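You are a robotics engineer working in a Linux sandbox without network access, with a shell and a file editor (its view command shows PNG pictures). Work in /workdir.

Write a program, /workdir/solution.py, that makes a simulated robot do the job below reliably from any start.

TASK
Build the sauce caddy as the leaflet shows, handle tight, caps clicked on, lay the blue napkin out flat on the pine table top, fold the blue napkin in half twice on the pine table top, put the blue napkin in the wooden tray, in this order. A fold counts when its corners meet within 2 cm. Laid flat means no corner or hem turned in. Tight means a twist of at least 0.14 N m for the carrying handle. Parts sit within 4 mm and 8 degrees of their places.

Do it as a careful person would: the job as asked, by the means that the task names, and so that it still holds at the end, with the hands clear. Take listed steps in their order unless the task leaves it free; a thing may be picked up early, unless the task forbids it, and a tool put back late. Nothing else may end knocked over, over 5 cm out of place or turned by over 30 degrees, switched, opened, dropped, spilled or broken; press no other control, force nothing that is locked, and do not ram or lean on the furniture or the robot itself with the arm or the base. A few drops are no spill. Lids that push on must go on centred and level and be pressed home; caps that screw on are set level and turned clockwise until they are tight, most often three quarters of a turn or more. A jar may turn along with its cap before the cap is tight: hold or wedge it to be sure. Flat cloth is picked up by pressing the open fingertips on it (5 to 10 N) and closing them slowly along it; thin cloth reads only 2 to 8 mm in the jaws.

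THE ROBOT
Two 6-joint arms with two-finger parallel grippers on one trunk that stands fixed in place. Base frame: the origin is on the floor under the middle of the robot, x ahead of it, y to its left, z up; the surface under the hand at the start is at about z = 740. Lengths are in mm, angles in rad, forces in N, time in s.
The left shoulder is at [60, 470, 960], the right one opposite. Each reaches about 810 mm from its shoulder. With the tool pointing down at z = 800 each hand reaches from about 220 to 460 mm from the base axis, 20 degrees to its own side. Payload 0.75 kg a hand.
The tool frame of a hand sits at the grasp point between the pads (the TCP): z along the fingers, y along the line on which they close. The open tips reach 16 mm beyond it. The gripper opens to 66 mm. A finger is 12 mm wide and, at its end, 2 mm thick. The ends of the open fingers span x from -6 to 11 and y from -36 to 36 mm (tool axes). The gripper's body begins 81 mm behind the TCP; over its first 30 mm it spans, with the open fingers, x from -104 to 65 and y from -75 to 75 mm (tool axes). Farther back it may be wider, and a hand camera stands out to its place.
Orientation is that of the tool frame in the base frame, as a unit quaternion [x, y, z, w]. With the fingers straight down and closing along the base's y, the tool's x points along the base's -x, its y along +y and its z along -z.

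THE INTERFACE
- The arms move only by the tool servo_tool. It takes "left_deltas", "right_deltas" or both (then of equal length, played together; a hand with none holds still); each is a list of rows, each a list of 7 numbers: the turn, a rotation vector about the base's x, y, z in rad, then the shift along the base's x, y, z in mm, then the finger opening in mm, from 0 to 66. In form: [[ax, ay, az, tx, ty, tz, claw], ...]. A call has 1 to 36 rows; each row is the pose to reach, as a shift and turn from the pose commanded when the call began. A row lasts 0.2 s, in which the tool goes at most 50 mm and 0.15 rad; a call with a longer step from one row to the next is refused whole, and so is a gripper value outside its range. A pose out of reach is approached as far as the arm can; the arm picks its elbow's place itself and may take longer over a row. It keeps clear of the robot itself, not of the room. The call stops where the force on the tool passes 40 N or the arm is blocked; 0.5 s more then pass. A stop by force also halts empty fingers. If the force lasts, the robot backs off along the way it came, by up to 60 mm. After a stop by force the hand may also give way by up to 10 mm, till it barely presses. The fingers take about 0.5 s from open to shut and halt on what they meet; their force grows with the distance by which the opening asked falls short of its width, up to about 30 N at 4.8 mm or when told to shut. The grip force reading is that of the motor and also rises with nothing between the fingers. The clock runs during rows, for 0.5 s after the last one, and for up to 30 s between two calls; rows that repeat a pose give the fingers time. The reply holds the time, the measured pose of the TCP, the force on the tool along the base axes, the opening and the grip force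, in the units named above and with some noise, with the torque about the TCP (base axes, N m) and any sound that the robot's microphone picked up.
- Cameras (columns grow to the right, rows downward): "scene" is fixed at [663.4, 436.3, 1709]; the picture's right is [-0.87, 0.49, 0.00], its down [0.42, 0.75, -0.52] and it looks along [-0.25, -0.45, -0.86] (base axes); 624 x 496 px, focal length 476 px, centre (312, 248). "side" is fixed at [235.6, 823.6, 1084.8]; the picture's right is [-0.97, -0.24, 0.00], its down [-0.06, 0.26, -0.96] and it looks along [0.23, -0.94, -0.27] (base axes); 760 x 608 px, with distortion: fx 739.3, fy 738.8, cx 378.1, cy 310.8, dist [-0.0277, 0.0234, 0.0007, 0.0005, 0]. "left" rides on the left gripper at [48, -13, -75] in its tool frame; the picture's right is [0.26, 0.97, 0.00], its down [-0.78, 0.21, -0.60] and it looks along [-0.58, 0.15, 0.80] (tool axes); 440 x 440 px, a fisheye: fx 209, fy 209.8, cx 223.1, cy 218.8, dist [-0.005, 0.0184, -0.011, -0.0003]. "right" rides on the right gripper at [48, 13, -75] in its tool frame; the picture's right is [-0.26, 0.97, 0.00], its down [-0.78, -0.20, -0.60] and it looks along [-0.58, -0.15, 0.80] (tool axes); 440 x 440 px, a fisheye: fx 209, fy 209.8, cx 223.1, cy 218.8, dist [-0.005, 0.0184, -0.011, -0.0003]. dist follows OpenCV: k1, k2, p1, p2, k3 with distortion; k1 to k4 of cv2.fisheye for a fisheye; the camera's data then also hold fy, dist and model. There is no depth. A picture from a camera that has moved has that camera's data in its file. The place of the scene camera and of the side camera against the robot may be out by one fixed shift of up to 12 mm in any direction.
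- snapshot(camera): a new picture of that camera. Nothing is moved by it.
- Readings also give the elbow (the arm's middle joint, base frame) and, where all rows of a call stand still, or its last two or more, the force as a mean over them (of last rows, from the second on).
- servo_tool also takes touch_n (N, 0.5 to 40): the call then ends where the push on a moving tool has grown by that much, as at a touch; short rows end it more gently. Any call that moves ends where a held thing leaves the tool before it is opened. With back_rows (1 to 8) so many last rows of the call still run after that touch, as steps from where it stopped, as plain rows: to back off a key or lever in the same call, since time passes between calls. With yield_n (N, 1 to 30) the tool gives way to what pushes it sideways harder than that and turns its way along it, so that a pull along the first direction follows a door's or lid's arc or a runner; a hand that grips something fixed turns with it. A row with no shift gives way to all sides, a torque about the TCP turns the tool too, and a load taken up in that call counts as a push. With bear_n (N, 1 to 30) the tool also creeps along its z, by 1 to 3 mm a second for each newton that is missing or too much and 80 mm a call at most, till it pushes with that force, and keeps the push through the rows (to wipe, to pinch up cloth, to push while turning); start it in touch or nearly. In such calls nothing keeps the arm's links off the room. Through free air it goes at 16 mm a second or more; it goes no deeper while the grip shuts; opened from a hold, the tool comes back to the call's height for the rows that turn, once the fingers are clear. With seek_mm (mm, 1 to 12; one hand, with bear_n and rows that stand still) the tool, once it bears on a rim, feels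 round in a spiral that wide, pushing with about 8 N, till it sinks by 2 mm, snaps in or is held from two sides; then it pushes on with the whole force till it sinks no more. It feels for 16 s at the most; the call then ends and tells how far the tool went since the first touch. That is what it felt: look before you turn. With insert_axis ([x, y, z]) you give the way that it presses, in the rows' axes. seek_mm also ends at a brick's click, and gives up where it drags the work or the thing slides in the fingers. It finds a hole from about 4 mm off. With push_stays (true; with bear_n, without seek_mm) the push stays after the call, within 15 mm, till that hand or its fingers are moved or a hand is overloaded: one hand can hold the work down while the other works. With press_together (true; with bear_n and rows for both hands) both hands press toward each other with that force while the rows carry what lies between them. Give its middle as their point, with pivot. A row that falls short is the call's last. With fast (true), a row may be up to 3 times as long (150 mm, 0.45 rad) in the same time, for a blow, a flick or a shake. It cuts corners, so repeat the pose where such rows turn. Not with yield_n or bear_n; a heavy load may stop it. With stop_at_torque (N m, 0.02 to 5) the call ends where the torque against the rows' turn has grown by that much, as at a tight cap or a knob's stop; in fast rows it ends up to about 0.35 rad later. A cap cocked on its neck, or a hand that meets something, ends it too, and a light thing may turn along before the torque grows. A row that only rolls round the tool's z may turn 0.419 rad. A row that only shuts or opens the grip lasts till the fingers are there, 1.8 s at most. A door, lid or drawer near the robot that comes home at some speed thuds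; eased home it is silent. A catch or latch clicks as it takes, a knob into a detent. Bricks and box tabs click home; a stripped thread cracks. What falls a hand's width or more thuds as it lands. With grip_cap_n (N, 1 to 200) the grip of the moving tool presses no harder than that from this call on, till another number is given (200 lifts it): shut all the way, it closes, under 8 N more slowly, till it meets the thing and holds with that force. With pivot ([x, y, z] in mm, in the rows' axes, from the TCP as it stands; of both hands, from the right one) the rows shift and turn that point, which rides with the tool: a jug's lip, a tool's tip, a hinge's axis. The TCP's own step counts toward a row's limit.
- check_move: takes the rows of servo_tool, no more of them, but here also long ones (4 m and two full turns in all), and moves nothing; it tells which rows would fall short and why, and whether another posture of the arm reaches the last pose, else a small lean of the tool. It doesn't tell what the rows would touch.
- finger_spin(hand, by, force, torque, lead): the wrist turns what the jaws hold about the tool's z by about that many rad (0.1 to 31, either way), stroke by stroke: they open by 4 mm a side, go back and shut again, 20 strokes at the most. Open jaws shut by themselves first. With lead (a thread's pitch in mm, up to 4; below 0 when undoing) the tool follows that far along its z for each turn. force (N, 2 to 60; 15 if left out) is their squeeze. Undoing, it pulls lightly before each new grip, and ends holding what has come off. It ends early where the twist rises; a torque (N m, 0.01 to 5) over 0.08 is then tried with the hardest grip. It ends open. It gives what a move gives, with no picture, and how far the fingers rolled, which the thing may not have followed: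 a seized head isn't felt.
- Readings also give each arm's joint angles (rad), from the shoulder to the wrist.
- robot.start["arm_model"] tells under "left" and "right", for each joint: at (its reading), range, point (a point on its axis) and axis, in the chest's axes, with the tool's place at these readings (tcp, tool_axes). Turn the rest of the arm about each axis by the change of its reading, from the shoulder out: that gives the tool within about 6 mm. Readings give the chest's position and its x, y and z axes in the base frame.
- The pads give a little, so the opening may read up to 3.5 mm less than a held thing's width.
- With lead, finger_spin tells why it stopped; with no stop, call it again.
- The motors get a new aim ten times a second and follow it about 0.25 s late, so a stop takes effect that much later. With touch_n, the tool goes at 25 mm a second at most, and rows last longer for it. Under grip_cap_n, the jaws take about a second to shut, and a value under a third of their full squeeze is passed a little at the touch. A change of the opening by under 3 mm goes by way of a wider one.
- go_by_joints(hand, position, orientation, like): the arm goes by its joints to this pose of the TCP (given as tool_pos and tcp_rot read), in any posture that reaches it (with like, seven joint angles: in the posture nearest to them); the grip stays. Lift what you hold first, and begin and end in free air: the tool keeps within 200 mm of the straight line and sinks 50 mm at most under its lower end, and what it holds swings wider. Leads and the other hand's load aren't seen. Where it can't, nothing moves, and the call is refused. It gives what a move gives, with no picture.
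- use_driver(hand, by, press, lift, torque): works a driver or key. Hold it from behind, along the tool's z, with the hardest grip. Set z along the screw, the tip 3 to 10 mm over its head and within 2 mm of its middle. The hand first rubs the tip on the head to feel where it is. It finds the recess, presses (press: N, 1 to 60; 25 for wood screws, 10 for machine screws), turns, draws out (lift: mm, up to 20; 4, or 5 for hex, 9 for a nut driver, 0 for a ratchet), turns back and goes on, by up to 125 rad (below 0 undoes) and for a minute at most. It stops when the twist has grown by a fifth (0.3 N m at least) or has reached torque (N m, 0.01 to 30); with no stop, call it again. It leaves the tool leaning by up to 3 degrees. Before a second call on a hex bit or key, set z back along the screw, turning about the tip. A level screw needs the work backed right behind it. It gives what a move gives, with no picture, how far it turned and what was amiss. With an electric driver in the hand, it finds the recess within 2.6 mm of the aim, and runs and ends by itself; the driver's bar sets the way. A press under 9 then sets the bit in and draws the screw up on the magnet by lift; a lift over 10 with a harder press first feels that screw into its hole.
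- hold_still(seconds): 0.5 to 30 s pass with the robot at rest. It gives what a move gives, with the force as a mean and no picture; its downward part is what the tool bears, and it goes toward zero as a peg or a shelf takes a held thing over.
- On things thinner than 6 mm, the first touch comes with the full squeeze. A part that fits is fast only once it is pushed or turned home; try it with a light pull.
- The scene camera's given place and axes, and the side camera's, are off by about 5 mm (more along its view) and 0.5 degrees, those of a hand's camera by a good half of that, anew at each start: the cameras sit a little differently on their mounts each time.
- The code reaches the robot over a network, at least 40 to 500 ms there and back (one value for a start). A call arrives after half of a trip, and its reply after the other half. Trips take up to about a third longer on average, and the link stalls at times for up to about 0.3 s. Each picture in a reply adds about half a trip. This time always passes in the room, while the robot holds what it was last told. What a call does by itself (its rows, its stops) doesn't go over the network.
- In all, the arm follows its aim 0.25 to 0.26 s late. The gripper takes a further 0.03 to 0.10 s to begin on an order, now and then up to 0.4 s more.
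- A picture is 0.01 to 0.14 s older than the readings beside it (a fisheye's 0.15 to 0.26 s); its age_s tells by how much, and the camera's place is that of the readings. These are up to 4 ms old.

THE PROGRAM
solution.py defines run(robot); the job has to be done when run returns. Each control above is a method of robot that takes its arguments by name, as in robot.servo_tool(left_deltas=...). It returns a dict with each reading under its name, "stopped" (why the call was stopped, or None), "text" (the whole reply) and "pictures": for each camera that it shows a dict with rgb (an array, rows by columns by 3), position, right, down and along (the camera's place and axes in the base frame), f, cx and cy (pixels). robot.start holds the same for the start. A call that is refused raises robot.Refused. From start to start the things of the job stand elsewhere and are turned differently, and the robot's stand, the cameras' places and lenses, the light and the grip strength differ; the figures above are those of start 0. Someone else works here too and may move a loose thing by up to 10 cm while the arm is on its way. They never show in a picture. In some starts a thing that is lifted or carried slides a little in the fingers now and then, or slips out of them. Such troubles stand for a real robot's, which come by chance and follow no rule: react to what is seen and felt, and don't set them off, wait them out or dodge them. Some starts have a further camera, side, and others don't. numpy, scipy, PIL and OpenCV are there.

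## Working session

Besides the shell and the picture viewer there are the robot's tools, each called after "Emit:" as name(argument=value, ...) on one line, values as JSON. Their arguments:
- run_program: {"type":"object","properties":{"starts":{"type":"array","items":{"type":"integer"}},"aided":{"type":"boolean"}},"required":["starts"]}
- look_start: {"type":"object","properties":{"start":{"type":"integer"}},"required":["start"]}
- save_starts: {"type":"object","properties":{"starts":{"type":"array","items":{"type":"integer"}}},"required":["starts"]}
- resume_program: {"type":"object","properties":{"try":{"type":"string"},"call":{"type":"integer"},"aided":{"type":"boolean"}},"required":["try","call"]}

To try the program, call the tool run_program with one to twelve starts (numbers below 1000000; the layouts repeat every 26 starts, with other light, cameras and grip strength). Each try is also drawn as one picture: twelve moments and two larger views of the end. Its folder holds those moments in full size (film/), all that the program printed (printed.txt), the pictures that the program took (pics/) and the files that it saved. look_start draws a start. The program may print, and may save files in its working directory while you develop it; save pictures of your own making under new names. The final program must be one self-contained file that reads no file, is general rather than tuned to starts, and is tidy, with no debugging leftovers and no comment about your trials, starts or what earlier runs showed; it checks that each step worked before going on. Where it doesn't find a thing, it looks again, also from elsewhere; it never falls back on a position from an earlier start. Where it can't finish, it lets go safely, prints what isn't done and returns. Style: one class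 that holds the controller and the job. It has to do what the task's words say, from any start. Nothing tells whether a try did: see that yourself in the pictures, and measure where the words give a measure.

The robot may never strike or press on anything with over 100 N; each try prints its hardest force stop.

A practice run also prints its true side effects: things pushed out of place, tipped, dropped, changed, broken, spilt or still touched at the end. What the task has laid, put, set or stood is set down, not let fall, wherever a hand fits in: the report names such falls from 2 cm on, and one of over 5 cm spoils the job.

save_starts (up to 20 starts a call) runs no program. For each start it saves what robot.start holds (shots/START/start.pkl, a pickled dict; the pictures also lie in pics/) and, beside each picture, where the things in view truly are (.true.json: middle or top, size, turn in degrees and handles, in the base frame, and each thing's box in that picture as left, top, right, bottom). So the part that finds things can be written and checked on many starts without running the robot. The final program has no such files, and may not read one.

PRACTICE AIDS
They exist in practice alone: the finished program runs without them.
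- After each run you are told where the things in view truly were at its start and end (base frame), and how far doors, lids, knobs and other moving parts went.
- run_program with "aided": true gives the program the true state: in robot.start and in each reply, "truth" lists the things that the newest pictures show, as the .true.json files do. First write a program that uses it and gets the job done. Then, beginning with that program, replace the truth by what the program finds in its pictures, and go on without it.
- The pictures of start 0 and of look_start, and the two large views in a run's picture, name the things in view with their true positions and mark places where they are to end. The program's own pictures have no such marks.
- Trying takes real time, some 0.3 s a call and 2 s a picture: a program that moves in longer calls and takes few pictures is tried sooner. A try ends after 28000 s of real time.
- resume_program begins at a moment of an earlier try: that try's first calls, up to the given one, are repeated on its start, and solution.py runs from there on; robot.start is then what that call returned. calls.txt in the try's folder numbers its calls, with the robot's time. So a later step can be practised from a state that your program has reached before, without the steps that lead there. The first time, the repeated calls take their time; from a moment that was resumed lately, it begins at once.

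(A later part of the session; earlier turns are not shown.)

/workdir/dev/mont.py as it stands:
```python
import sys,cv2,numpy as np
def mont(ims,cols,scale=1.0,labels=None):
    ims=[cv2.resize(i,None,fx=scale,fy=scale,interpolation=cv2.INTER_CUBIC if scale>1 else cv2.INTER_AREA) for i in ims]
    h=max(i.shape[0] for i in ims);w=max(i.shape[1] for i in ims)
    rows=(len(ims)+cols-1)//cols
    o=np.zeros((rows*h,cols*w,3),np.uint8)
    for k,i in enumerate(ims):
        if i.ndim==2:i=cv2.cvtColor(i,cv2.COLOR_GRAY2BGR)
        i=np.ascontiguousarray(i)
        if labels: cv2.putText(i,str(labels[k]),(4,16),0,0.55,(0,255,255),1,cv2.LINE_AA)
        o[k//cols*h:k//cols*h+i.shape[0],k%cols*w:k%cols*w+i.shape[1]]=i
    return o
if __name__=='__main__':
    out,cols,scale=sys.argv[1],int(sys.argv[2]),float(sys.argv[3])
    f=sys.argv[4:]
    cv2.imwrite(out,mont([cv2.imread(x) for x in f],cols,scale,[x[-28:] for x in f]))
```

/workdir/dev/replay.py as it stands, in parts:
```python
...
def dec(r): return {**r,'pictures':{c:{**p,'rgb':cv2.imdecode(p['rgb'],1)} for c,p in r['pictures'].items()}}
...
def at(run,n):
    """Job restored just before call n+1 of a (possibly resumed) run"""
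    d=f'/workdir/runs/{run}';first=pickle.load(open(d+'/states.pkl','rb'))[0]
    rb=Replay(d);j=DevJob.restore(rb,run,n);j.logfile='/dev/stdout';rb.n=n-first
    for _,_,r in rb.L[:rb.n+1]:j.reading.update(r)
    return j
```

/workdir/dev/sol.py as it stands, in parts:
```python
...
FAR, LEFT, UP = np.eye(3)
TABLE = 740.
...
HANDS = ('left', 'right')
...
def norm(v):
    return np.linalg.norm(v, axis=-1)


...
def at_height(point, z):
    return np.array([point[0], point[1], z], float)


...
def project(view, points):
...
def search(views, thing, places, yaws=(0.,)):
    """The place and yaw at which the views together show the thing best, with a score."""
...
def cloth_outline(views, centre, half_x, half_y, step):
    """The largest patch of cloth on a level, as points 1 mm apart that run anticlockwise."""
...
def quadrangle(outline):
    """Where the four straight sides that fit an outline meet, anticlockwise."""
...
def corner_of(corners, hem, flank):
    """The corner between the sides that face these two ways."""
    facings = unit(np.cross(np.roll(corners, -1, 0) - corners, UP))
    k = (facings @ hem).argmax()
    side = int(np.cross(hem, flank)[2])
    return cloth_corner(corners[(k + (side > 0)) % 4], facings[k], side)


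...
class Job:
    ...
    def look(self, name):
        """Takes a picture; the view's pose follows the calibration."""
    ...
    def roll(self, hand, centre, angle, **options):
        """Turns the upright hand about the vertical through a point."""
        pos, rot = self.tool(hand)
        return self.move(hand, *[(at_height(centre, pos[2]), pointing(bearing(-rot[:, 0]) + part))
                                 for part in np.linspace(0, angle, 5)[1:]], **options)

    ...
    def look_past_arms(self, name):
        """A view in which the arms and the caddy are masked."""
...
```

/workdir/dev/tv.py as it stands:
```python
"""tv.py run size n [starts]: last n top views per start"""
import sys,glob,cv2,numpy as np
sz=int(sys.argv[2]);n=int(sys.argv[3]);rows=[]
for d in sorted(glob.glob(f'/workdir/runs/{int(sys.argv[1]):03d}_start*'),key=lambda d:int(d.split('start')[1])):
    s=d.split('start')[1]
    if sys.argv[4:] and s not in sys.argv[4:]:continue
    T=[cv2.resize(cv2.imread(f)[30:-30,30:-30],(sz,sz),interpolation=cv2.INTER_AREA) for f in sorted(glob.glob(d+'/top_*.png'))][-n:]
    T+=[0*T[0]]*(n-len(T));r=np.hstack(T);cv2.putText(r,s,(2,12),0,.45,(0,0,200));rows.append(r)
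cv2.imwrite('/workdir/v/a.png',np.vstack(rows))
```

```bash
cd /workdir/dev; cat > fs.py <<'E'
"""fold stats"""
import sys,glob,re,numpy as np
n=lambda v:np.linalg.norm(v,axis=-1)
f=lambda a:str(np.round(a).astype(int).tolist()).replace(', ',',')
for d in sorted(glob.glob(f'/workdir/runs/{int(sys.argv[1]):03d}_start*'),key=lambda d:int(d.split('start')[1])):
    ev=[]
    for l in open(d+'/log.txt'):
        if m:=re.search(r'^(\d+) .*(?:HANG|NAP) (\w+) (\[\[.*?\]\])',l):
            t=re.search(r'tips \[(.*?)\] \[(.*?)\]',l);ev.append((m[2],np.array(eval(m[3]),float),t and np.array([t[1].split(),t[2].split()],float),l))
        elif m:=re.search(r'STEP (.*)',l):ev.append(('STEP',m[1],None,l))
        elif m:=re.search(r'FLAW (\S+)',l):ev.append(('FLAW',round(float(m[1])),None,l))
    if not any(e[0]=='STEP' for e in ev):continue
    print('==',d.split('start')[1]);o='';step=''
    for i,(k,C,T,l) in enumerate(ev):
        if k=='FLAW':
            if step:o+=f' fl{C}'
            continue
        if k=='STEP':
            if not step:o=f'  flat z{f(V[:,2]-741)} s{f(n(V-np.roll(V,1,0)))}'
            print(o);o='  '+C+' @'+l.split()[0];step=C
            if step.startswith('fold_across'):
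                ix=np.argsort(V[:,0]);near=sorted(ix[:2],key=lambda i:-V[i,1]);far=sorted(ix[2:],key=lambda i:-V[i,1])
            continue
        if step.startswith('fold_across'):
            if k in('down','off','smoothed'):o+=f' {k} '+f(C[near]-C[far])
        elif step:
            o+=f' {k} {f(n(C[near]-C[far]))}'
            if k in('off','laid','down','held'):o+=f'/{n(C[:,None]-C).max():.0f}'
        V=C
    print(o)
E
python3 fs.py 79; python3 tv.py 79 230 6 8 34 86 112 138 164 190 242; cat hooks.py | head -70
```

```text
== 8
  flat z[0,9,5,0] s[288,290,287,288]
  fold_across A @168 down [[10,9,10],[14,5,27]] off [[-1,8,4],[-7,4,10]] smoothed [[-1,8,3],[-8,10,8]] fl9
  fold_along A @220 swivelled [8,16] view [8,15] landed [8,16] shut [7,16] hung [13,14] taut [13,14] down [9,14]/20 off [8,15]/21 view [8,15] fl22
  tray @262 held [10,17]/24 hung [6,14] over [7,16] down [7,9]/41 laid [8,8]/43 tray [8,8]
== 34
  flat z[3,6,2,2] s[282,289,294,294]
  fold_across B @166 down [[10,6,16],[34,10,3]] off [[-8,3,6],[24,13,8]] smoothed [[-11,-5,5],[11,10,8]] fl14
  fold_along B @234 swivelled [12,16] view [12,16] view [12,16] fl151
  tray @250 held [14,17]/293 hung [24,17] over [19,33] down [42,33]/72 laid [42,33]/74 tray [42,33]
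== 86
  flat z[0,9,0,-2] s[278,287,284,282]
  fold_across B @192 down [[15,-24,4],[25,-11,19]] off [[12,-26,4],[-9,1,1]] smoothed [[0,-27,0],[-11,-2,0]] fl20
  fold_along B @270 swivelled [26,10] view [48,12] landed [48,12] shut [55,14] hung [61,25] down [27,35]/105 off [27,32]/101 view [27,32] fl60
== 112
  flat z[0,14,0,5] s[292,280,293,291]
  fold_across A @171 down [[15,6,6],[12,3,5]] off [[-22,2,3],[1,4,1]] smoothed [[-27,5,5],[-20,1,0]] fl8
  fold_along A @221 swivelled [29,21] view [27,21] landed [27,22] shut [28,28] hung [56,89] taut [56,88] down [60,101]/101 off [61,100]/100 view [61,100] fl54
  tray @262 held [60,102]/102 hung [69,109] over [188,183] down [181,173]/199 laid [185,171]/204 tray [185,171]
== 138
  flat z[0,0,1,1] s[290,291,288,293]
  fold_across B @165 down [[19,1,6],[7,10,1]] off [[4,-3,14],[0,3,1]] smoothed [[-3,-4,7],[-2,-1,1]] fl8
  fold_along B @216 swivelled [8,1] view [13,3] landed [13,4] shut [17,2] hung [13,2] down [12,4]/295 off [9,2]/292 view [9,2] fl143
  tray @253 held [12,2]/292 hung [33,23] over [35,24] down [21,26]/91 laid [21,28]/91 tray [21,28]
== 164
  flat z[0,1,0,0] s[287,288,288,290]
  fold_across A @165 down [[12,-1,6],[10,9,-1]] off [[2,4,1],[-4,9,-1]] smoothed [[-20,4,5],[-21,10,-2]] fl8
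  fold_along A @232 swivelled [20,21] view [21,22] landed [23,21] shut [25,21] hung [55,105] taut [57,105] down [77,111]/111 off [77,114]/114 view [77,114] fl54
  tray @274 held [82,119]/119 hung [70,111] over [69,111] down [87,109]/109 laid [88,110]/110 tray [88,110]
== 190
  flat z[0,0,1,7] s[288,283,281,287]
  fold_across B @175 down [[13,4,6],[12,10,-1]] off [[4,4,0],[2,9,0]] smoothed [[-1,1,3],[-8,11,-2]] fl11
  fold_along B @238 swivelled [2,12] view [1,12] landed [1,12] shut [5,10] hung [34,12] down [37,19]/45 off [38,20]/46 view [38,20] fl24
  tray @273 held [50,20]/50 hung [30,12] over [30,12] down [27,14]/43 laid [28,16]/45 tray [28,16]
== 242
  flat z[0,0,3,0] s[291,289,289,284]
  fold_across B @167 down [[21,11,10],[7,7,12]] off [[8,5,-4],[-4,7,1]] smoothed [[8,6,-4],[-5,7,8]] fl12
  fold_along B @219 swivelled [10,7] view [10,7] landed [10,6] shut [10,12] hung [7,19] down [3,19]/19 off [2,19]/19 view [2,19] fl16
  tray @259 held [5,19]/27 hung [99,73] over [237,181] down [270,186]/270 laid [271,186]/271 tray [271,186]
np.set_printoptions(precision=2,suppress=True,linewidth=200)
TNAME={'caddy':'sauce caddy','salt':'salt shaker','handle':'carrying handle','tray':'wooden tray','table':'pine table top','leaflet':'leaflet',**{f'{c} bottle':f'{c} squeeze bottle' for c in SAUCES},**{f'{c} cap':f'{c} nozzle cap' for c in SAUCES}}
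class DevJob(Job):
    logfile='log.txt'
    def __init__(s,robot):
        s.T={t['name']:t for t in robot.start.get('truth',[])};s.views=[]
        super().__init__(robot)
    def say(s,*a):
        with open(s.logfile,'a') as f: print('%d t%.0f'%(s.robot.n,s.reading['t']),*a,file=f)
    def dump(s):
        return {k:v for k,v in vars(s).items() if k not in('robot','reading','views','things','arms','logfile') and not callable(v)}|dict(
          things={n:{k:(v.name if k=='base' and v else v) for k,v in vars(t).items() if k not in('pose','unknowns')} for n,t in s.things.items()},
          arms={h:{k:(v.name if k=='load' and v else v) for k,v in vars(a).items()} for h,a in s.arms.items()})
    @classmethod
    def restore(c,robot,run,n):
        f=open(f'/workdir/runs/{run}/states.pkl','rb')
        while True:
            m,d=pickle.load(f)
            if m==n:break
        s=c.__new__(c);s.robot=robot;robot.n=n;s.reading=dict(robot.start);vars(s).update(d)
        s.things={k:Record(**{'fall':0.,**t}) for k,t in d['things'].items()};s.arms={h:Record(**a) for h,a in d['arms'].items()}
        for t in s.things.values():t.base=s.things.get(t.base)
        for a in s.arms.values():a.load=s.things.get(a.load)
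        return s
    def keep(s):
        if s.logfile=='log.txt':
            with open('states.pkl','ab') as f:pickle.dump((s.robot.n,s.dump()),f)
    def call(s,control,**k):
        s.keep()
        r=super().call(control,**k)
        s.T.update({t['name']:t for t in r.get('truth',[])})
        x=[l.replace('; the commanded pose is now the measured one','')[:150] for l in r['text'].split('\n') if l and not l.startswith(('left_','right_','chest','t:','stops so far','left joints','right joints'))]
        if control!='snapshot' and (x or r['stopped']): s.say('  <',control,{a:b for a,b in k.items() if 'deltas' not in a and a!='insert_axis'},'STOP' if r['stopped'] else '',x)
        return r
    def truth(s,name): return s.T.get(TNAME.get(name,name))
    def tr(s,name):
        t=s.truth(name)
        return t and '[T %s z%s tilt %s yaw %s]'%(t['centre'][:2],t['foot_top_z'],t.get('tilt'),t['yaw'])
    def measure(s,views,thing,*a,**k):
        p=thing.pos;r=super().measure(views,thing,*a,**k)
        if len(views)<6 and k.get('reaches')!=(12,7,4,2) and not(len(a)>2 and a[2][0]==5):s.say('  measure',thing.name,thing.pos.round(1),'d',(thing.pos-p).round(1),'axis',np.degrees(thing.rot[:2,2]).round(1),'share %.2f'%r,s.tr(thing.name) or '')
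        return r
    def settle(s,hand,pose,*a,**k):
        n=s.robot.n;r=super().settle(hand,pose,*a,**k);p,R=s.tool(hand)
        s.say('  settle',s.robot.n-n,(p-pose[0]).round(1),np.degrees(turn_vector(R@pose[1].T)).round(1));return r
    def press(s,hand,*a,**k):
        p=s.tool(hand)[0];r=super().press(hand,*a,**k);L=s.arms[hand].load
        s.say('  press',a,k,'moved',(s.tool(hand)[0]-p).round(1),'F',s.reading[hand+'_ft_force'],'gap',s.gap(hand),'load-seat',(L.pos-s.seat(L)[0]).round(1) if L is not None and L.base is not None else '');return r
def _short(x):
    if isinstance(x,Record):return getattr(x,'name','rec')
    if isinstance(x,np.ndarray):return str(x.round(1).tolist()) if x.size<13 and x.shape!=(3,3) else 'arr'
    if isinstance(x,(list,tuple)):return '('+','.join(map(_short,x[:6]))+')'
    if isinstance(x,dict):return '{'+','.join(f'{k}:{_short(v)}' for k,v in x.items())+'}'
    if isinstance(x,float):return '%.2f'%x
    return getattr(x,'__name__',str(x))
def _trace(name):
    import functools
    def f(s,*a,**k):
        s.say('>',name,_short(a));r=getattr(Job,name)(s,*a,**k)
        if r is not None:s.say('=',name,_short(r),'gaps',s.gap('left'),s.gap('right'))
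        return r
    if hasattr(Job,name):setattr(DevJob,name,functools.wraps(getattr(Job,name))(f))
for _n in open('/workdir/dev/traced.txt').read().split():_trace(_n)
def pairs(t):
    C=np.array(t['own_corners']);return [(f'{a}{b}',int(round(norm(C[a]-C[b])))) for a in range(4) for b in range(a) if norm(C[a]-C[b])<70]
def _draw(s,tag,vs,o,marks=()):
    t=s.truth('blue napkin');c=np.array([420.,0,TABLE+2]) if o is None else (o.min(0)+o.max(0))/2
    s.say('NAP',tag,*([np.array(t['own_corners']).astype(int).tolist(),'open',round(100*t.get('lies_open',0)),t.get('top_z'),pairs(t)] if t else []))
    P=grid(c,220,220,1).reshape(441,441,3).transpose(1,0,2)[::-1,::-1]
    acc=0;W=0
```

View /workdir/v/a.png

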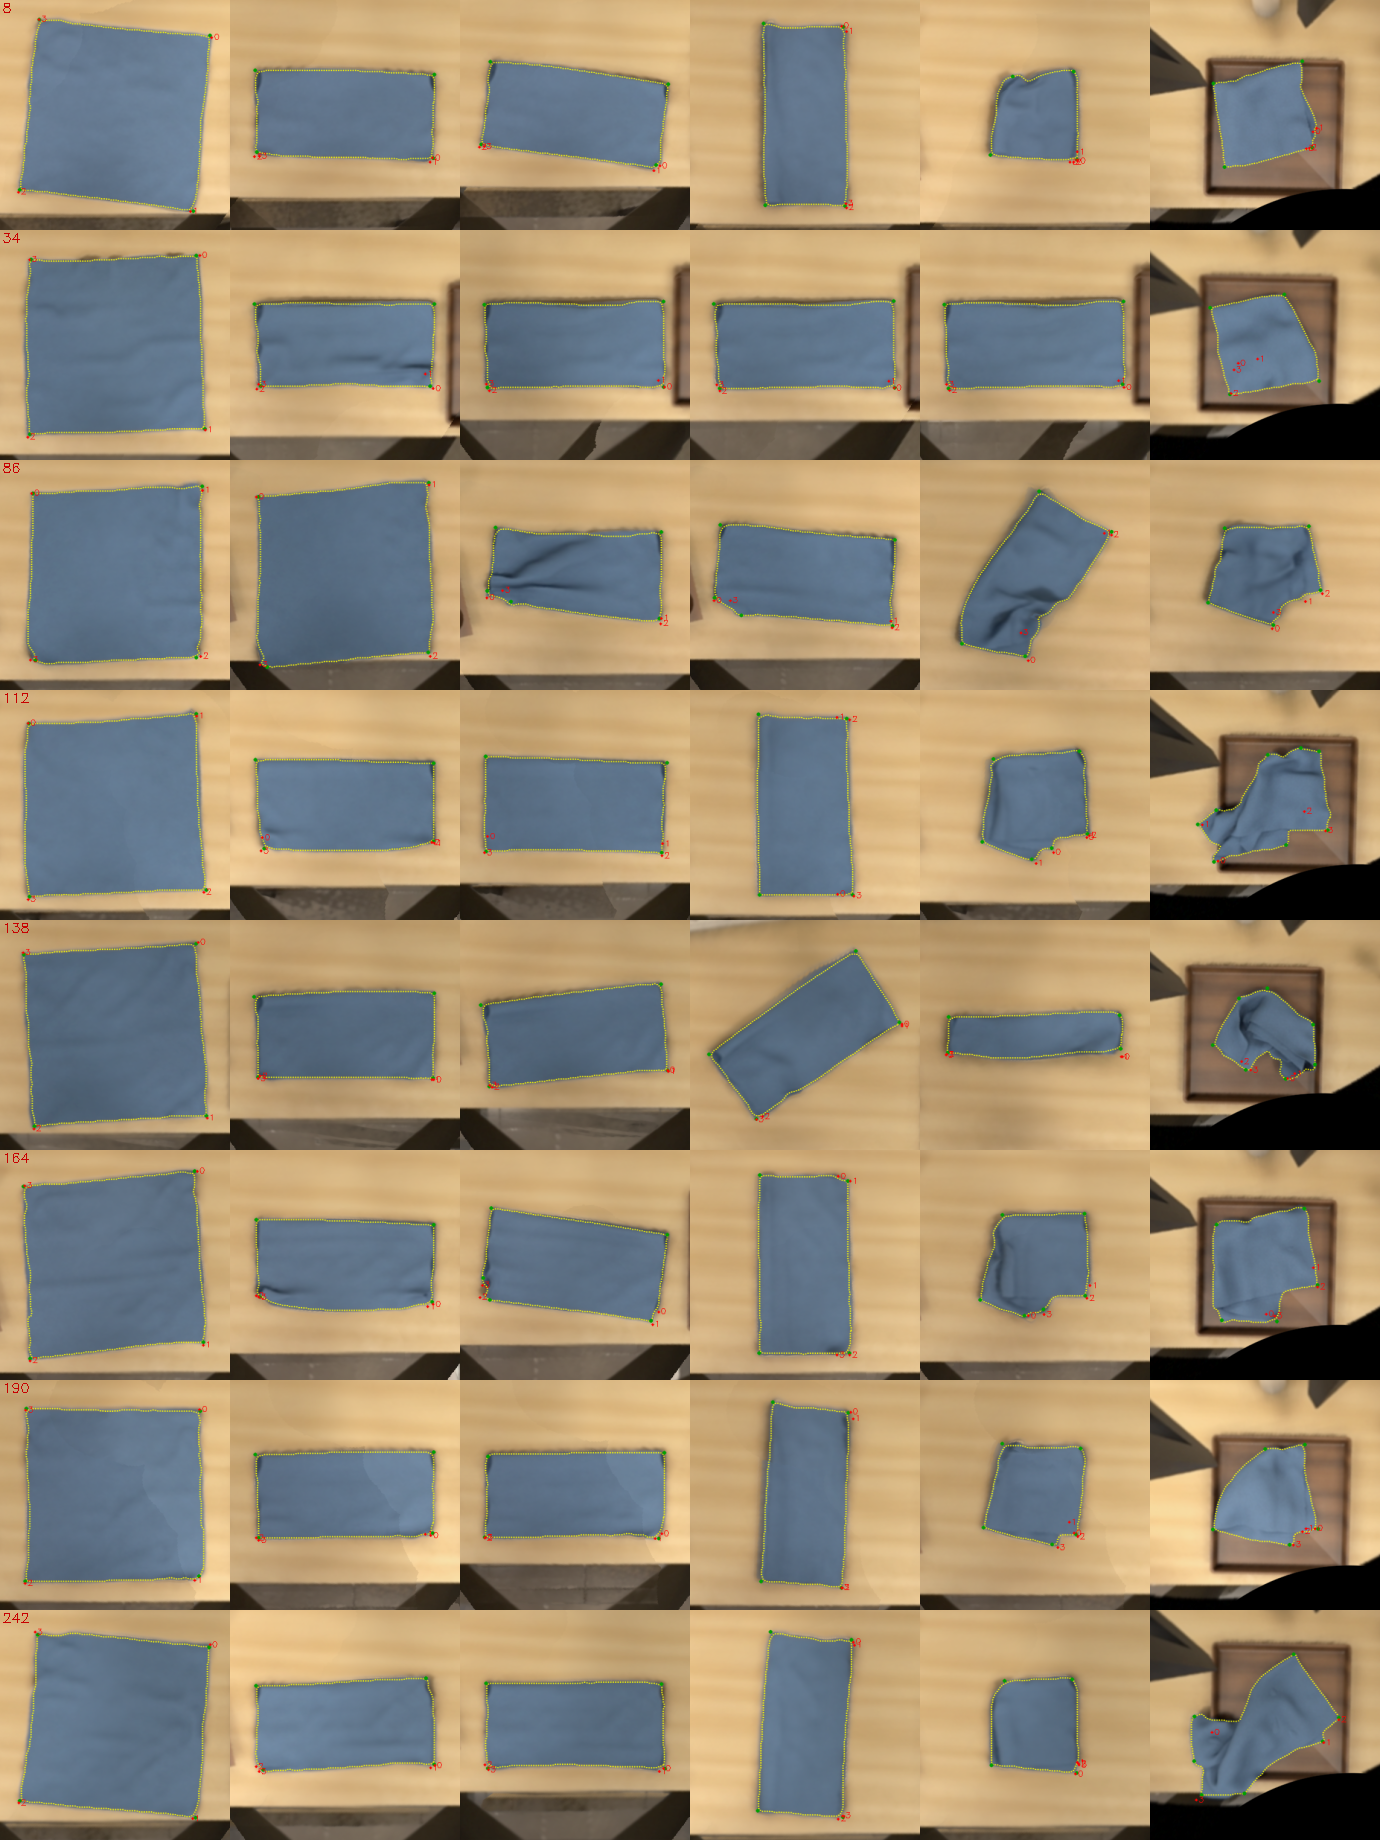

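```bash
cd /workdir/dev; python3 tv.py 79 170 10 60 216 268 294; for s in 60 216 268 294; do echo == $s; grep -h "FLAW\|PAIR\|> spread\|> trail\|STOP\|= take \|NAP\|= spread" ../runs/079_start$s/log.txt | sed "s/, /,/g; s/  */ /g; s/\(FLAW [0-9]*\)\.[0-9]*/\1/" | cut -c1-110 | awk '{printf "%s | ", $0} /FLAW/{print ""}' | sed 's/[0-9]* t[0-9]* //2g'; done
```

```text
== 60
45 t100 < servo_tool {'touch_n': 9} STOP ["stopped in row 4 (right hand): the force on the tool changed by as  | < servo_tool {'touch_n': 9} STOP ["stopped in row 3 (right hand): the force on the tool changed by as  | NAP view [[450,-18,741],[419,-131,742],[411,-1,741],[507,41,740]] open 19 793.0 [('20',43)] | FLAW 206 [217. 82. 127. 132.] | 
80 t176 = take True gaps 1.9 65.9 | > trail (left) | NAP view [[419,-33,741],[348,-122,741],[338,39,741],[395,47,752]] open 26 796.0 [('32',59)] | FLAW 214 [239. 74. 267. 126.] | 
90 t199 PAIR 0.13 [[346.0,82.0],[348.0,-147.0]] 0.6584572325404426 | = take True gaps 2.2 65.9 | > trail (left) | NAP view [[443,-106,741],[392,-71,754],[376,-7,742],[434,9,742]] open 29 804.0 [('10',63),('21',67),( | FLAW 155 [213. 153. 133. 141.] | 
110 t248 PAIR 0.68 [[446.0,-117.0],[375.0,75.0]] 1.1252790570494042 | = take True gaps 1.9 2.0 | > spread (-1) | = spread True gaps 1.9 2.0 | NAP view [[558,-181,741],[345,-23,740],[497,202,752],[461,65,741]] open 65 771.0 [] | FLAW 119 [276. 170. 307. 303.] | 
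136 t312 PAIR 1.63 [[497.0,204.0],[336.0,-12.0]] 2.37037620762259 | = take True gaps 0.9 1.8 | > spread (1) | = spread False gaps 0.0 1.6 | NAP view [[487,-346,745],[291,-234,741],[514,-264,748],[407,-141,742]] open 42 782.0 [] | NAP view [[487,-346,745],[291,-234,741],[514,-264,748],[407,-141,742]] open 42 782.0 [] | FLAW 235 [200. 53. 247. 262.] | 
168 t387 PAIR 1.53 [[287.0,-232.0],[508.0,-332.0]] inf | PAIR 1.27 [[287.0,-204.0],[508.0,-332.0]] inf | PAIR 0.81 [[455.0,-95.0],[287.0,-204.0]] 10.486651081540115 | = take True gaps 2.2 1.6 | > spread (-1) | = spread True gaps 2.0 1.6 | NAP view [[387,-60,750],[575,-174,741],[429,32,746],[524,153,741]] open 49 762.0 [] | FLAW 162 [363. 127. 181. 237.] | 
194 t454 PAIR 1.2 [[390.0,-58.0],[595.0,-184.0]] 1.5592580034761963 | = take True gaps 1.8 1.6 | > spread (1) | = spread True gaps 1.7 1.7 | NAP view [[269,98,747],[290,-100,746],[487,-185,741],[559,80,744]] open 79 769.0 [] | FLAW 68 [286. 299. 242. 221.] | 
219 t516 PAIR 2.22 [[559.0,80.0],[268.0,101.0]] 3.6014593439904 | = take True gaps 1.4 1.8 | > spread (-1) | = spread True gaps 1.6 1.8 | NAP view [[570,-173,742],[281,-140,741],[306,138,747],[582,107,748]] open 96 756.0 [] | == 216
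45 t102 < servo_tool {'touch_n': 9} STOP ["stopped in row 4 (right hand): the force on the tool changed by as  | < servo_tool {'touch_n': 9} STOP ["stopped in row 4 (right hand): the force on the tool changed by as  | NAP view [[450,-18,741],[419,-131,742],[411,-1,741],[507,41,740]] open 19 793.0 [('20',43)] | FLAW 214 [207. 75. 137. 129.] | 
71 t152 PAIR 0.22 [[472.0,-123.0],[514.0,40.0]] 2.609570460777395 | = take True gaps 2.1 66.2 | > trail (left) | NAP view [[382,-58,741],[369,-87,740],[366,32,741],[357,79,742]] open 25 785.0 [('10',32),('32',48)] | FLAW 203 [250. 100. 267. 85.] | 
91 t204 PAIR 0.52 [[384.0,-174.0],[416.0,66.0]] 0.7369799348552957 | = take True gaps 1.2 2.3 | > spread (-1) | = spread True gaps 1.2 2.2 | NAP view [[516,-109,742],[477,-139,741],[537,120,753],[414,23,762]] open 38 777.0 [('10',49)] | FLAW 267 [310. 187. 274. 22.] | 
116 t264 PAIR 0.74 [[409.0,15.0],[481.0,-137.0]] 2.9902389928621784 | = take True gaps 1.5 1.8 | > spread (1) | = spread True gaps 1.5 1.8 | NAP view [[477,-35,756],[277,-186,741],[450,-50,741],[289,160,763]] open 44 773.0 [('20',34)] | FLAW 171 [118. 204. 349. 168.] | 
142 t329 PAIR 0.91 [[469.0,-43.0],[290.0,149.0]] 1.4925532261911114 | = take True gaps 1.8 2.1 | > spread (-1) | = spread True gaps 1.8 2.1 | NAP view [[582,-162,741],[302,-132,741],[333,140,753],[592,106,766]] open 92 766.0 [] | FLAW 33 [286. 255. 289. 283.] | 
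166 t382 PAIR 1.7 [[304.0,-132.0],[587.0,-151.0]] 3.6499085118466383 | = take True gaps 1.7 1.7 | > spread (1) | < servo_tool {'bear_n': 3} STOP ['stopped in row 6 (right hand): the held thing left the tool'] | = spread False gaps 1.7 0.1 | > trail (left) | NAP view [[345,-19,747],[376,82,741],[358,17,741],[482,-188,741]] open 40 786.0 [('20',39),('21',67)] | FLAW 192 [264. 96. 230. 177.] | 
196 t456 PAIR 0.61 [[476.0,-193.0],[473.0,48.0]] 1.433130907032049 | = take True gaps 3.0 1.7 | > spread (-1) | = spread True gaps 3.0 1.7 | NAP view [[359,-48,741],[519,153,740],[525,101,741],[576,-164,741]] open 53 765.0 [('21',52)] | FLAW 179 [293. 109. 313. 250.] | 
223 t513 PAIR 1.46 [[536.0,170.0],[363.0,-44.0]] 1.0232630210403586 | = take True gaps 1.7 1.5 | > spread (1) | = spread True gaps 1.3 1.2 | NAP view [[284,-182,752],[257,94,741],[533,116,747],[559,-155,742]] open 93 753.0 [] | == 268
45 t97 < servo_tool {'touch_n': 9} STOP ["stopped in row 4 (right hand): the force on the tool changed by as m | NAP view [[450,-18,741],[419,-131,742],[411,-1,741],[507,41,740]] open 19 793.0 [('20',43)] | FLAW 227 [205. 61. 150. 132.] | 
81 t166 = take True gaps 2.1 65.9 | > trail (left) | NAP view [[384,-57,741],[359,-100,741],[359,81,741],[414,54,744]] open 24 794.0 [('10',50),('32',61)] | FLAW 262 [279. 27. 250. 131.] | 
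91 t189 PAIR 0.74 [[402.0,-181.0],[361.0,88.0]] 0.3614278404846177 | = take True gaps 1.7 2.0 | > spread (-1) | = spread True gaps 1.7 2.1 | NAP view [[486,-137,751],[444,-178,741],[470,102,741],[496,106,741]] open 45 765.0 [('10',60),('32',2 | FLAW 156 [256. 133. 284. 147.] | 
115 t243 PAIR 2.32 [[446.0,105.0],[444.0,-176.0]] 0.648176215120677 | = take True gaps 1.9 1.5 | > spread (1) | = spread True gaps 1.9 1.1 | NAP view [[556,-135,741],[289,-165,741],[291,115,741],[503,154,754]] open 88 755.0 [] | FLAW 35 [286. 254. 288. 263.] | 
139 t302 PAIR 2.34 [[557.0,-128.0],[507.0,158.0]] 0.9053462183472256 | = take True gaps 1.2 1.1 | > spread (-1) | < servo_tool {'bear_n': 3} STOP ['stopped in row 13 (right hand): the held thing left the tool'] | = spread False gaps 1.2 0.0 | > trail (left) | NAP view [[320,-111,741],[379,-93,743],[357,-113,741],[414,81,765]] open 24 789.0 [('10',62),('20',37 | FLAW 175 [141. 213. 116. 113.] | 
167 t361 PAIR 1.08 [[473.0,-87.0],[413.0,73.0]] 2.7625619859902146 | = take True gaps 2.5 1.7 | > spread (-1) | = spread True gaps 2.4 1.7 | NAP view [[427,-119,743],[490,-144,751],[346,1,741],[585,105,761]] open 52 765.0 [('10',68)] | FLAW 189 [299. 279. 208. 100.] | 
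193 t417 PAIR 1.56 [[584.0,104.0],[350.0,4.0]] 2.0239296509312417 | = take True gaps 2.6 1.5 | > spread (1) | = spread True gaps 2.6 1.7 | NAP view [[485,-41,749],[469,-132,749],[287,-151,741],[271,108,753]] open 73 766.0 [] | FLAW 95 [194. 295. 272. 248.] | 
233 t503 PAIR 2.1 [[531.0,23.0],[258.0,99.0]] 5.9312133983446484 | < servo_tool {'bear_n': 8} STOP ['right hand out of reach,approached as far as the arm can: row 2 (ro | = take True gaps 2.4 0.8 | > spread (-1) | = spread True gaps 2.7 0.8 | NAP view [[501,-136,747],[424,-133,743],[326,92,741],[568,119,765]] open 73 765.0 [] | == 294
45 t97 < servo_tool {'touch_n': 9} STOP ["stopped in row 4 (right hand): the force on the tool changed by as m | < servo_tool {'touch_n': 9} STOP ["stopped in row 2 (right hand): the force on the tool changed by as  | NAP view [[450,-18,741],[419,-131,742],[411,-1,741],[507,41,740]] open 19 793.0 [('20',43)] | FLAW 205 [214. 84. 127. 132.] | 
82 t173 = take True gaps 2.4 66.1 | > trail (left) | NAP view [[362,-80,741],[353,-137,742],[396,67,741],[406,64,748]] open 27 798.0 [('10',58),('32',13)] | FLAW 287 [276. 1. 266. 141.] | 
92 t196 PAIR 0.53 [[362.0,86.0],[338.0,-164.0]] 0.5352813704533786 | = take True gaps 2.1 2.1 | > spread (1) | = spread True gaps 3.2 2.1 | NAP view [[495,-90,741],[294,-172,741],[388,46,741],[376,176,741]] open 64 766.0 [] | FLAW 163 [259. 291. 125. 312.] | 
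119 t262 PAIR 2.44 [[493.0,-85.0],[379.0,174.0]] 1.9349729827235422 | = take True gaps 2.0 2.2 | > spread (-1) | < servo_tool {} STOP ['stopped in row 13 (right hand): the held thing left the tool'] | = spread True gaps 2.0 0.8 | NAP view [[358,128,741],[241,94,705],[308,193,747],[571,124,747]] open 54 772.0 [] | FLAW 141 [148. 272. 163. 377.] | 
168 t361 = take True gaps 2.0 65.8 | > trail (left) | NAP view [[407,3,741],[359,-163,742],[357,-9,741],[379,75,752]] open 30 792.0 [('20',51)] | FLAW 182 [118. 187. 296. 106.] | 
178 t384 PAIR 1.05 [[360.0,78.0],[332.0,-179.0]] 0.3995890264249575 | = take True gaps 1.5 1.8 | > spread (1) | = spread True gaps 1.5 1.9 | NAP view [[457,-35,741],[278,-181,742],[419,12,741],[284,182,741]] open 51 765.0 [('20',60)] | FLAW 127 [269. 362. 216. 250.] | 
205 t449 PAIR 1.97 [[265.0,-183.0],[452.0,-32.0]] 2.7961568812156834 | < servo_tool {'bear_n': 8} STOP ['left hand out of reach,approached as far as the arm can: row 5 (row | = take True gaps 1.3 11.2 | > spread (-1) | = spread True gaps 1.6 11.2 | NAP view [[577,117,741],[574,-173,741],[286,-158,741],[303,121,745]] open 95 751.0 [] | FLAW 12 [282. 280. 289. 289.] | 
265 t565 NAP view [[577,84,741],[543,-206,741],[254,-174,741],[290,116,745]] open 98 747.0 [] | 
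```

View /workdir/v/a.png

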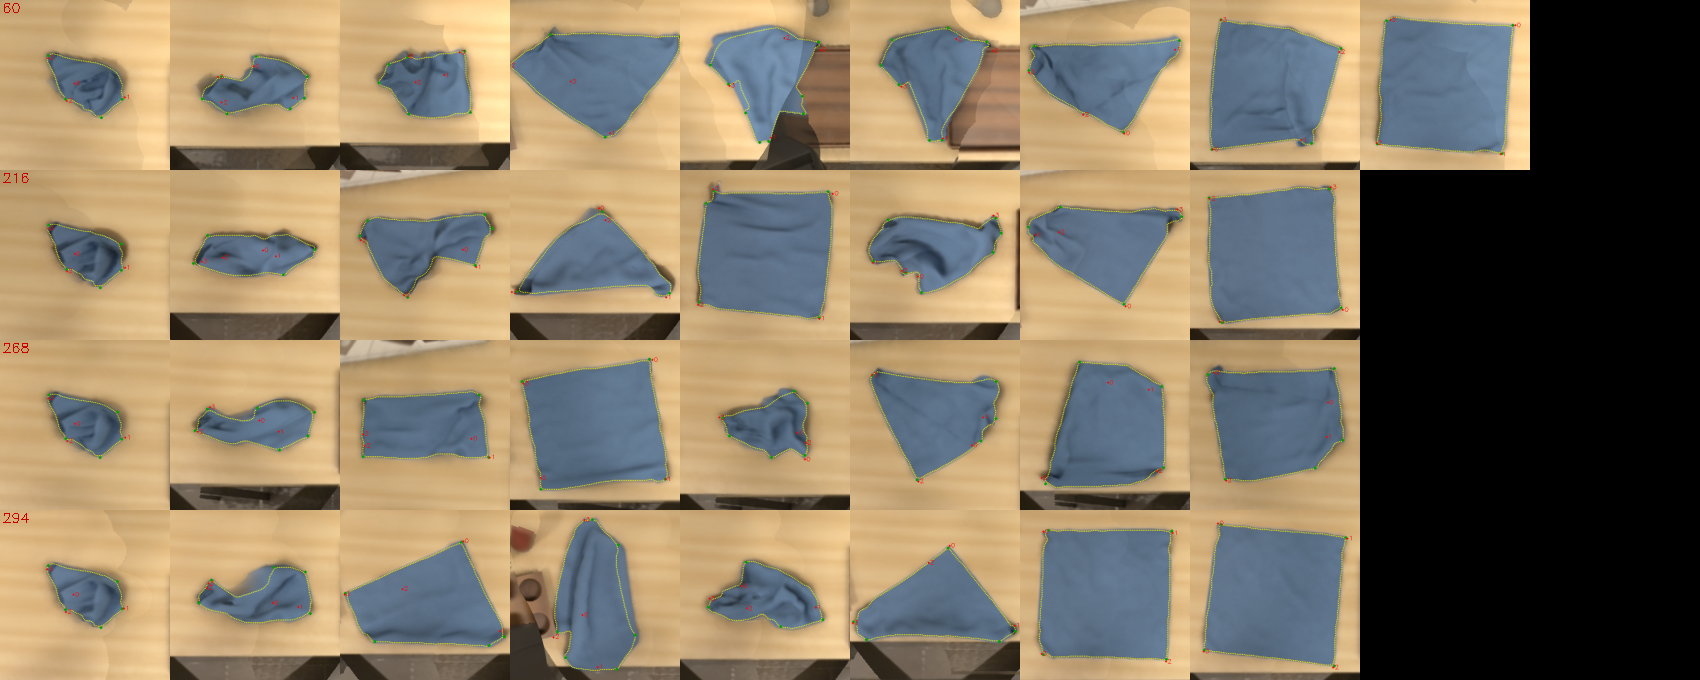

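```bash
cd /workdir/dev; sed -n 70,120p hooks.py; cat replay.py; cat cx.py | head -20; cat > w.py <<'E'
from replay import *
import re,glob
for d in sorted(glob.glob(f'/workdir/runs/{int(sys.argv[1]):03d}_start*')):
    run=d.split('/')[-1];on=0;L=None
    for l in open(d+'/log.txt'):
        if 'STEP' in l:on='across' in l
        if m:=re.search(r'^(\d+) .*NAP view (\[\[.*?\]\])',l):
            C=np.array(eval(m[2]),float)
            if not on:
                ix=np.argsort(C[:,0]);near=sorted(ix[:2],key=lambda i:-C[i,1]);far=sorted(ix[2:],key=lambda i:-C[i,1]);continue
            j=at(run,int(m[1])-3);vs=[j.look_past_arms(n) for n in ('scene',*HANDS)]
            o=cloth_outline(vs,at_height(C.mean(0)+[70,0,0],TABLE+2),150,220,1);q=quadrangle(o);k=corner_of(q,FAR,LEFT)
            D=(k.pos-C)@k.rot[:,0]
            print(run,m[1],'low',D[far].round(),'top',D[near].round(),'sum',(D[far]+D[near]).round(),'outline',np.round([(k.pos-corner_of(q,-FAR,LEFT*s).pos)@k.rot[:,0] for s in(1,-1)]))
E
python3 w.py 79
```

```text
    acc=0;W=0
    for v in vs:
        px=project(v,P);w=(sample(v.free,px)*(sample(np.maximum(v.maps['cloth'],v.maps['bare']),px)+.01)*v.focal[0]/norm(P-v.pos)*abs(unit(P-v.pos)[...,2]))**8+1e-25
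        acc=acc+w[...,None]*sample(v.smooth,px)/s.cameras[v.name].pine*(200,160,105);W=W+w[...,None]
    im=np.ascontiguousarray((255*np.clip(acc/W,0,1)**.8).astype(np.uint8)[...,::-1])
    uv=lambda p:(220-(np.asarray(p,float)-c)[...,1::-1])
    if o is not None:
        dots(im,uv(o[::4]),1,(0,255,255),4)
        K=corners_of(o);s.say('   area %.0f'%area(o)**.5,[(*k.pos[:2].astype(int).tolist(),int(np.degrees(k.angle)),int(k.blunt)) for k in K])
        for k in K:dots(im,uv(k.pos),1,(0,160,0),20)
    if t:
        for i,p in enumerate(t['own_corners']):dots(im,uv(p),1,(0,0,255),14);cv2.putText(im,str(i),tuple((uv(p)+4).astype(int).tolist()),0,.45,(0,0,255))
    for m in marks:dots(im,uv(m),1,(255,255,255),24)
    cv2.putText(im,f'{s.robot.n} {tag} {c[:2].astype(int)}',(3,14),0,.5,(0,0,0))
    if s.logfile=='log.txt':cv2.imwrite('top_%04d.png'%s.robot.n,im)
    return im
DevJob.draw=_draw
def dots(im,uv,sc,col,r=7):
    for u in np.reshape(uv,(-1,2)):
        if np.abs(u).max()<2000:cv2.circle(im,tuple((((u+.5)*sc-.5)*8).astype(int).tolist()),r,col,-1,cv2.LINE_AA,3)
def _hang(s,tag):
    s.look('side' if 'side' in s.cameras else 'scene');t=s.truth('blue napkin')
    s.say('HANG',tag,*([np.array(t['own_corners']).astype(int).tolist(),pairs(t)] if t else []),'tips',s.fingertips('left').round(),s.fingertips('right').round(),'span %.1f'%norm(s.fingertips('left')-s.fingertips('right')),'Fy',s.reading['left_ft_force'][1],s.reading['right_ft_force'][1],'g',s.gap('left'),s.gap('right'))
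DevJob.hang=_hang
import pickle,sys,os,glob,time
os.environ.setdefault('OMP_NUM_THREADS','1');os.environ.setdefault('OPENBLAS_NUM_THREADS','1')
from sol import *
import sol
from mont import mont
cv2.setNumThreads(1)
exec(open('/workdir/dev/hooks.py').read())
def records(run):
    f=open(f'{run}/rec.pkl','rb');L=[]
    while True:
        try:L.append(pickle.load(f))
        except Exception:return L
def dec(r): return {**r,'pictures':{c:{**p,'rgb':cv2.imdecode(p['rgb'],1)} for c,p in r['pictures'].items()}}
class End(BaseException):pass
class Replay:
    class Refused(Exception):pass
    def __init__(s,run,stop=None): s.L=records(run);s.start=dec(s.L[0][2]);s.n=0;s.stop=stop
    def __getattr__(s,name):
        def f(**k):
            s.n+=1
            if s.n>=len(s.L) or s.L[s.n][0]!=name or (s.stop and s.n>s.stop): raise End(s.n,name)
            return dec(s.L[s.n][2])
        return f
def rundir(s,n=None): return sorted(glob.glob(f'/workdir/runs/{"%03d"%n if n else "*"}_start{s}'))[-1]
def mk(run,stop=None,log='/dev/null'):
    j=DevJob(Replay(run,stop));j.logfile=log;return j
COL=dict(red=(0,0,255),green=(0,255,0),yellow=(0,255,255),blue=(255,0,0),brown=(0,70,140),white=(255,255,255),dark=(120,0,120),pine=(90,110,110))
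def paint(v): return np.clip(sum(v.maps[k][...,None]/255*np.array(c) for k,c in COL.items()),0,255).astype(np.uint8)
def dots(im,uv,sc,col,r=7):
    for u in np.reshape(uv,(-1,2)):
        if np.abs(u).max()<2000:cv2.circle(im,tuple((((u+.5)*sc-.5)*8).astype(int).tolist()),r,col,-1,cv2.LINE_AA,3)
def show(v,things=(),sc=1,sight=(),mask=True):
    im=cv2.resize(v.smooth[...,::-1],None,fx=sc,fy=sc,interpolation=cv2.INTER_CUBIC)
    if mask:cv2.drawContours(im,cv2.findContours(cv2.resize(v.free,None,fx=sc,fy=sc,interpolation=0),cv2.RETR_LIST,1)[0],-1,(160,0,160),1)
    for t in things:
        if t.pos is None:continue
        P=template('leaflet')[0] if t.kind=='leaflet' else np.vstack([e[0] for e in outlines(t,(v.pos-t.pos)@t.rot)])
        dots(im,project(v,P@t.rot.T+t.pos),sc,(255,255,0))
    for s in sight:
        if s.view is v:dots(im,s.pixels,sc,(0,0,255))
    return im
def at(run,n):
    """Job restored just before call n+1 of a (possibly resumed) run"""
    d=f'/workdir/runs/{run}';first=pickle.load(open(d+'/states.pkl','rb'))[0]
    rb=Replay(d);j=DevJob.restore(rb,run,n);j.logfile='/dev/stdout';rb.n=n-first
    for _,_,r in rb.L[:rb.n+1]:j.reading.update(r)
    return j

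079_start112 207 low [131. 133.] top [153. 132.] sum [284. 265.] outline [153. 145.]
079_start112 221 low [134. 133.] top [161. 153.] sum [295. 286.] outline [156. 147.]
079_start138 201 low [140. 149.] top [136. 149.] sum [276. 298.] outline [138. 146.]
079_start138 216 low [136. 147.] top [140. 149.] sum [276. 296.] outline [139. 143.]
079_start164 218 low [131. 133.] top [129. 137.] sum [260. 270.] outline [149. 144.]
079_start164 232 low [130. 130.] top [150. 152.] sum [280. 282.] outline [152. 146.]
079_start190 224 low [143. 140.] top [139. 138.] sum [281. 278.] outline [140. 141.]
079_start190 238 low [138. 136.] top [139. 144.] sum [277. 280.] outline [140. 136.]
079_start242 205 low [141. 147.] top [132. 150.] sum [273. 297.] outline [143. 140.]
079_start242 219 low [142. 144.] top [134. 148.] sum [277. 292.] outline [135. 141.]
079_start34 218 low [135. 140.] top [143. 116.] sum [278. 255.] outline [138. 135.]
079_start34 234 low [135. 135.] top [146. 124.] sum [282. 260.] outline [141. 133.]
079_start8 205 low [146. 140.] top [147. 147.] sum [294. 287.] outline [145. 143.]
079_start8 220 low [147. 138.] top [149. 147.] sum [296. 285.] outline [146. 141.]
079_start86 254 low [111. 134.] top [ 98. 143.] sum [210. 277.] outline [116. 143.]
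079_start86 270 low [130. 133.] top [127. 144.] sum [258. 277.] outline [148. 141.]
```

```bash
cd /workdir/dev; cat > cz.py <<'E'
"""cz.py run:start:n ... : enhanced crops about the true corners in the 3 pictures ending at call n"""
from replay import *
import re
ims=[]
for a in sys.argv[1:]:
    r,s,n,c=a.split(':');run=f'{int(r):03d}_start{s}';n=int(n)
    C=[np.array(eval(m[1]),float) for l in open(f'../runs/{run}/log.txt') if (m:=re.search(rf'^{n} .*(?:NAP|HANG) \w+ (\[\[.*?\]\])',l))][0]
    j=at(run,n-3);vs=[j.look(k) for k in ('scene',*HANDS)]
    for v,k in zip(vs[1:],(n-1,n)):
        raw=list(dec(j.robot.L[k][2])['pictures'].values())[0]['rgb'].astype(np.float32)
        u=project(v,C[int(c)]);z=300/(110*v.focal[0]/norm(C[int(c)]-v.pos));M=np.array([[z,0,150-z*u[0]],[0,z,150-z*u[1]]])
        im=cv2.warpAffine(raw,M,(300,300),flags=cv2.INTER_CUBIC);g=im.mean(2);m=np.median(g[im[...,2]>im[...,0]+10])
        g=cv2.cvtColor(np.clip(128+(g/m-1)*700,0,255).astype(np.uint8),8)
        for p in C:cv2.circle(g,tuple((M@[*project(v,p),1]).astype(int).tolist()),2,(0,0,255),-1)
        ims.append(g)
ims+=[0*ims[0]]*(-len(ims)%4)
cv2.imwrite('../v/a.png',np.vstack([np.hstack(ims[i:i+4]) for i in range(0,len(ims),4)]))
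E
python3 cz.py 79:34:218:1 79:34:234:1 79:86:270:3 79:190:273:1 79:242:259:1 79:8:262:1
```

```text
(no output)
```

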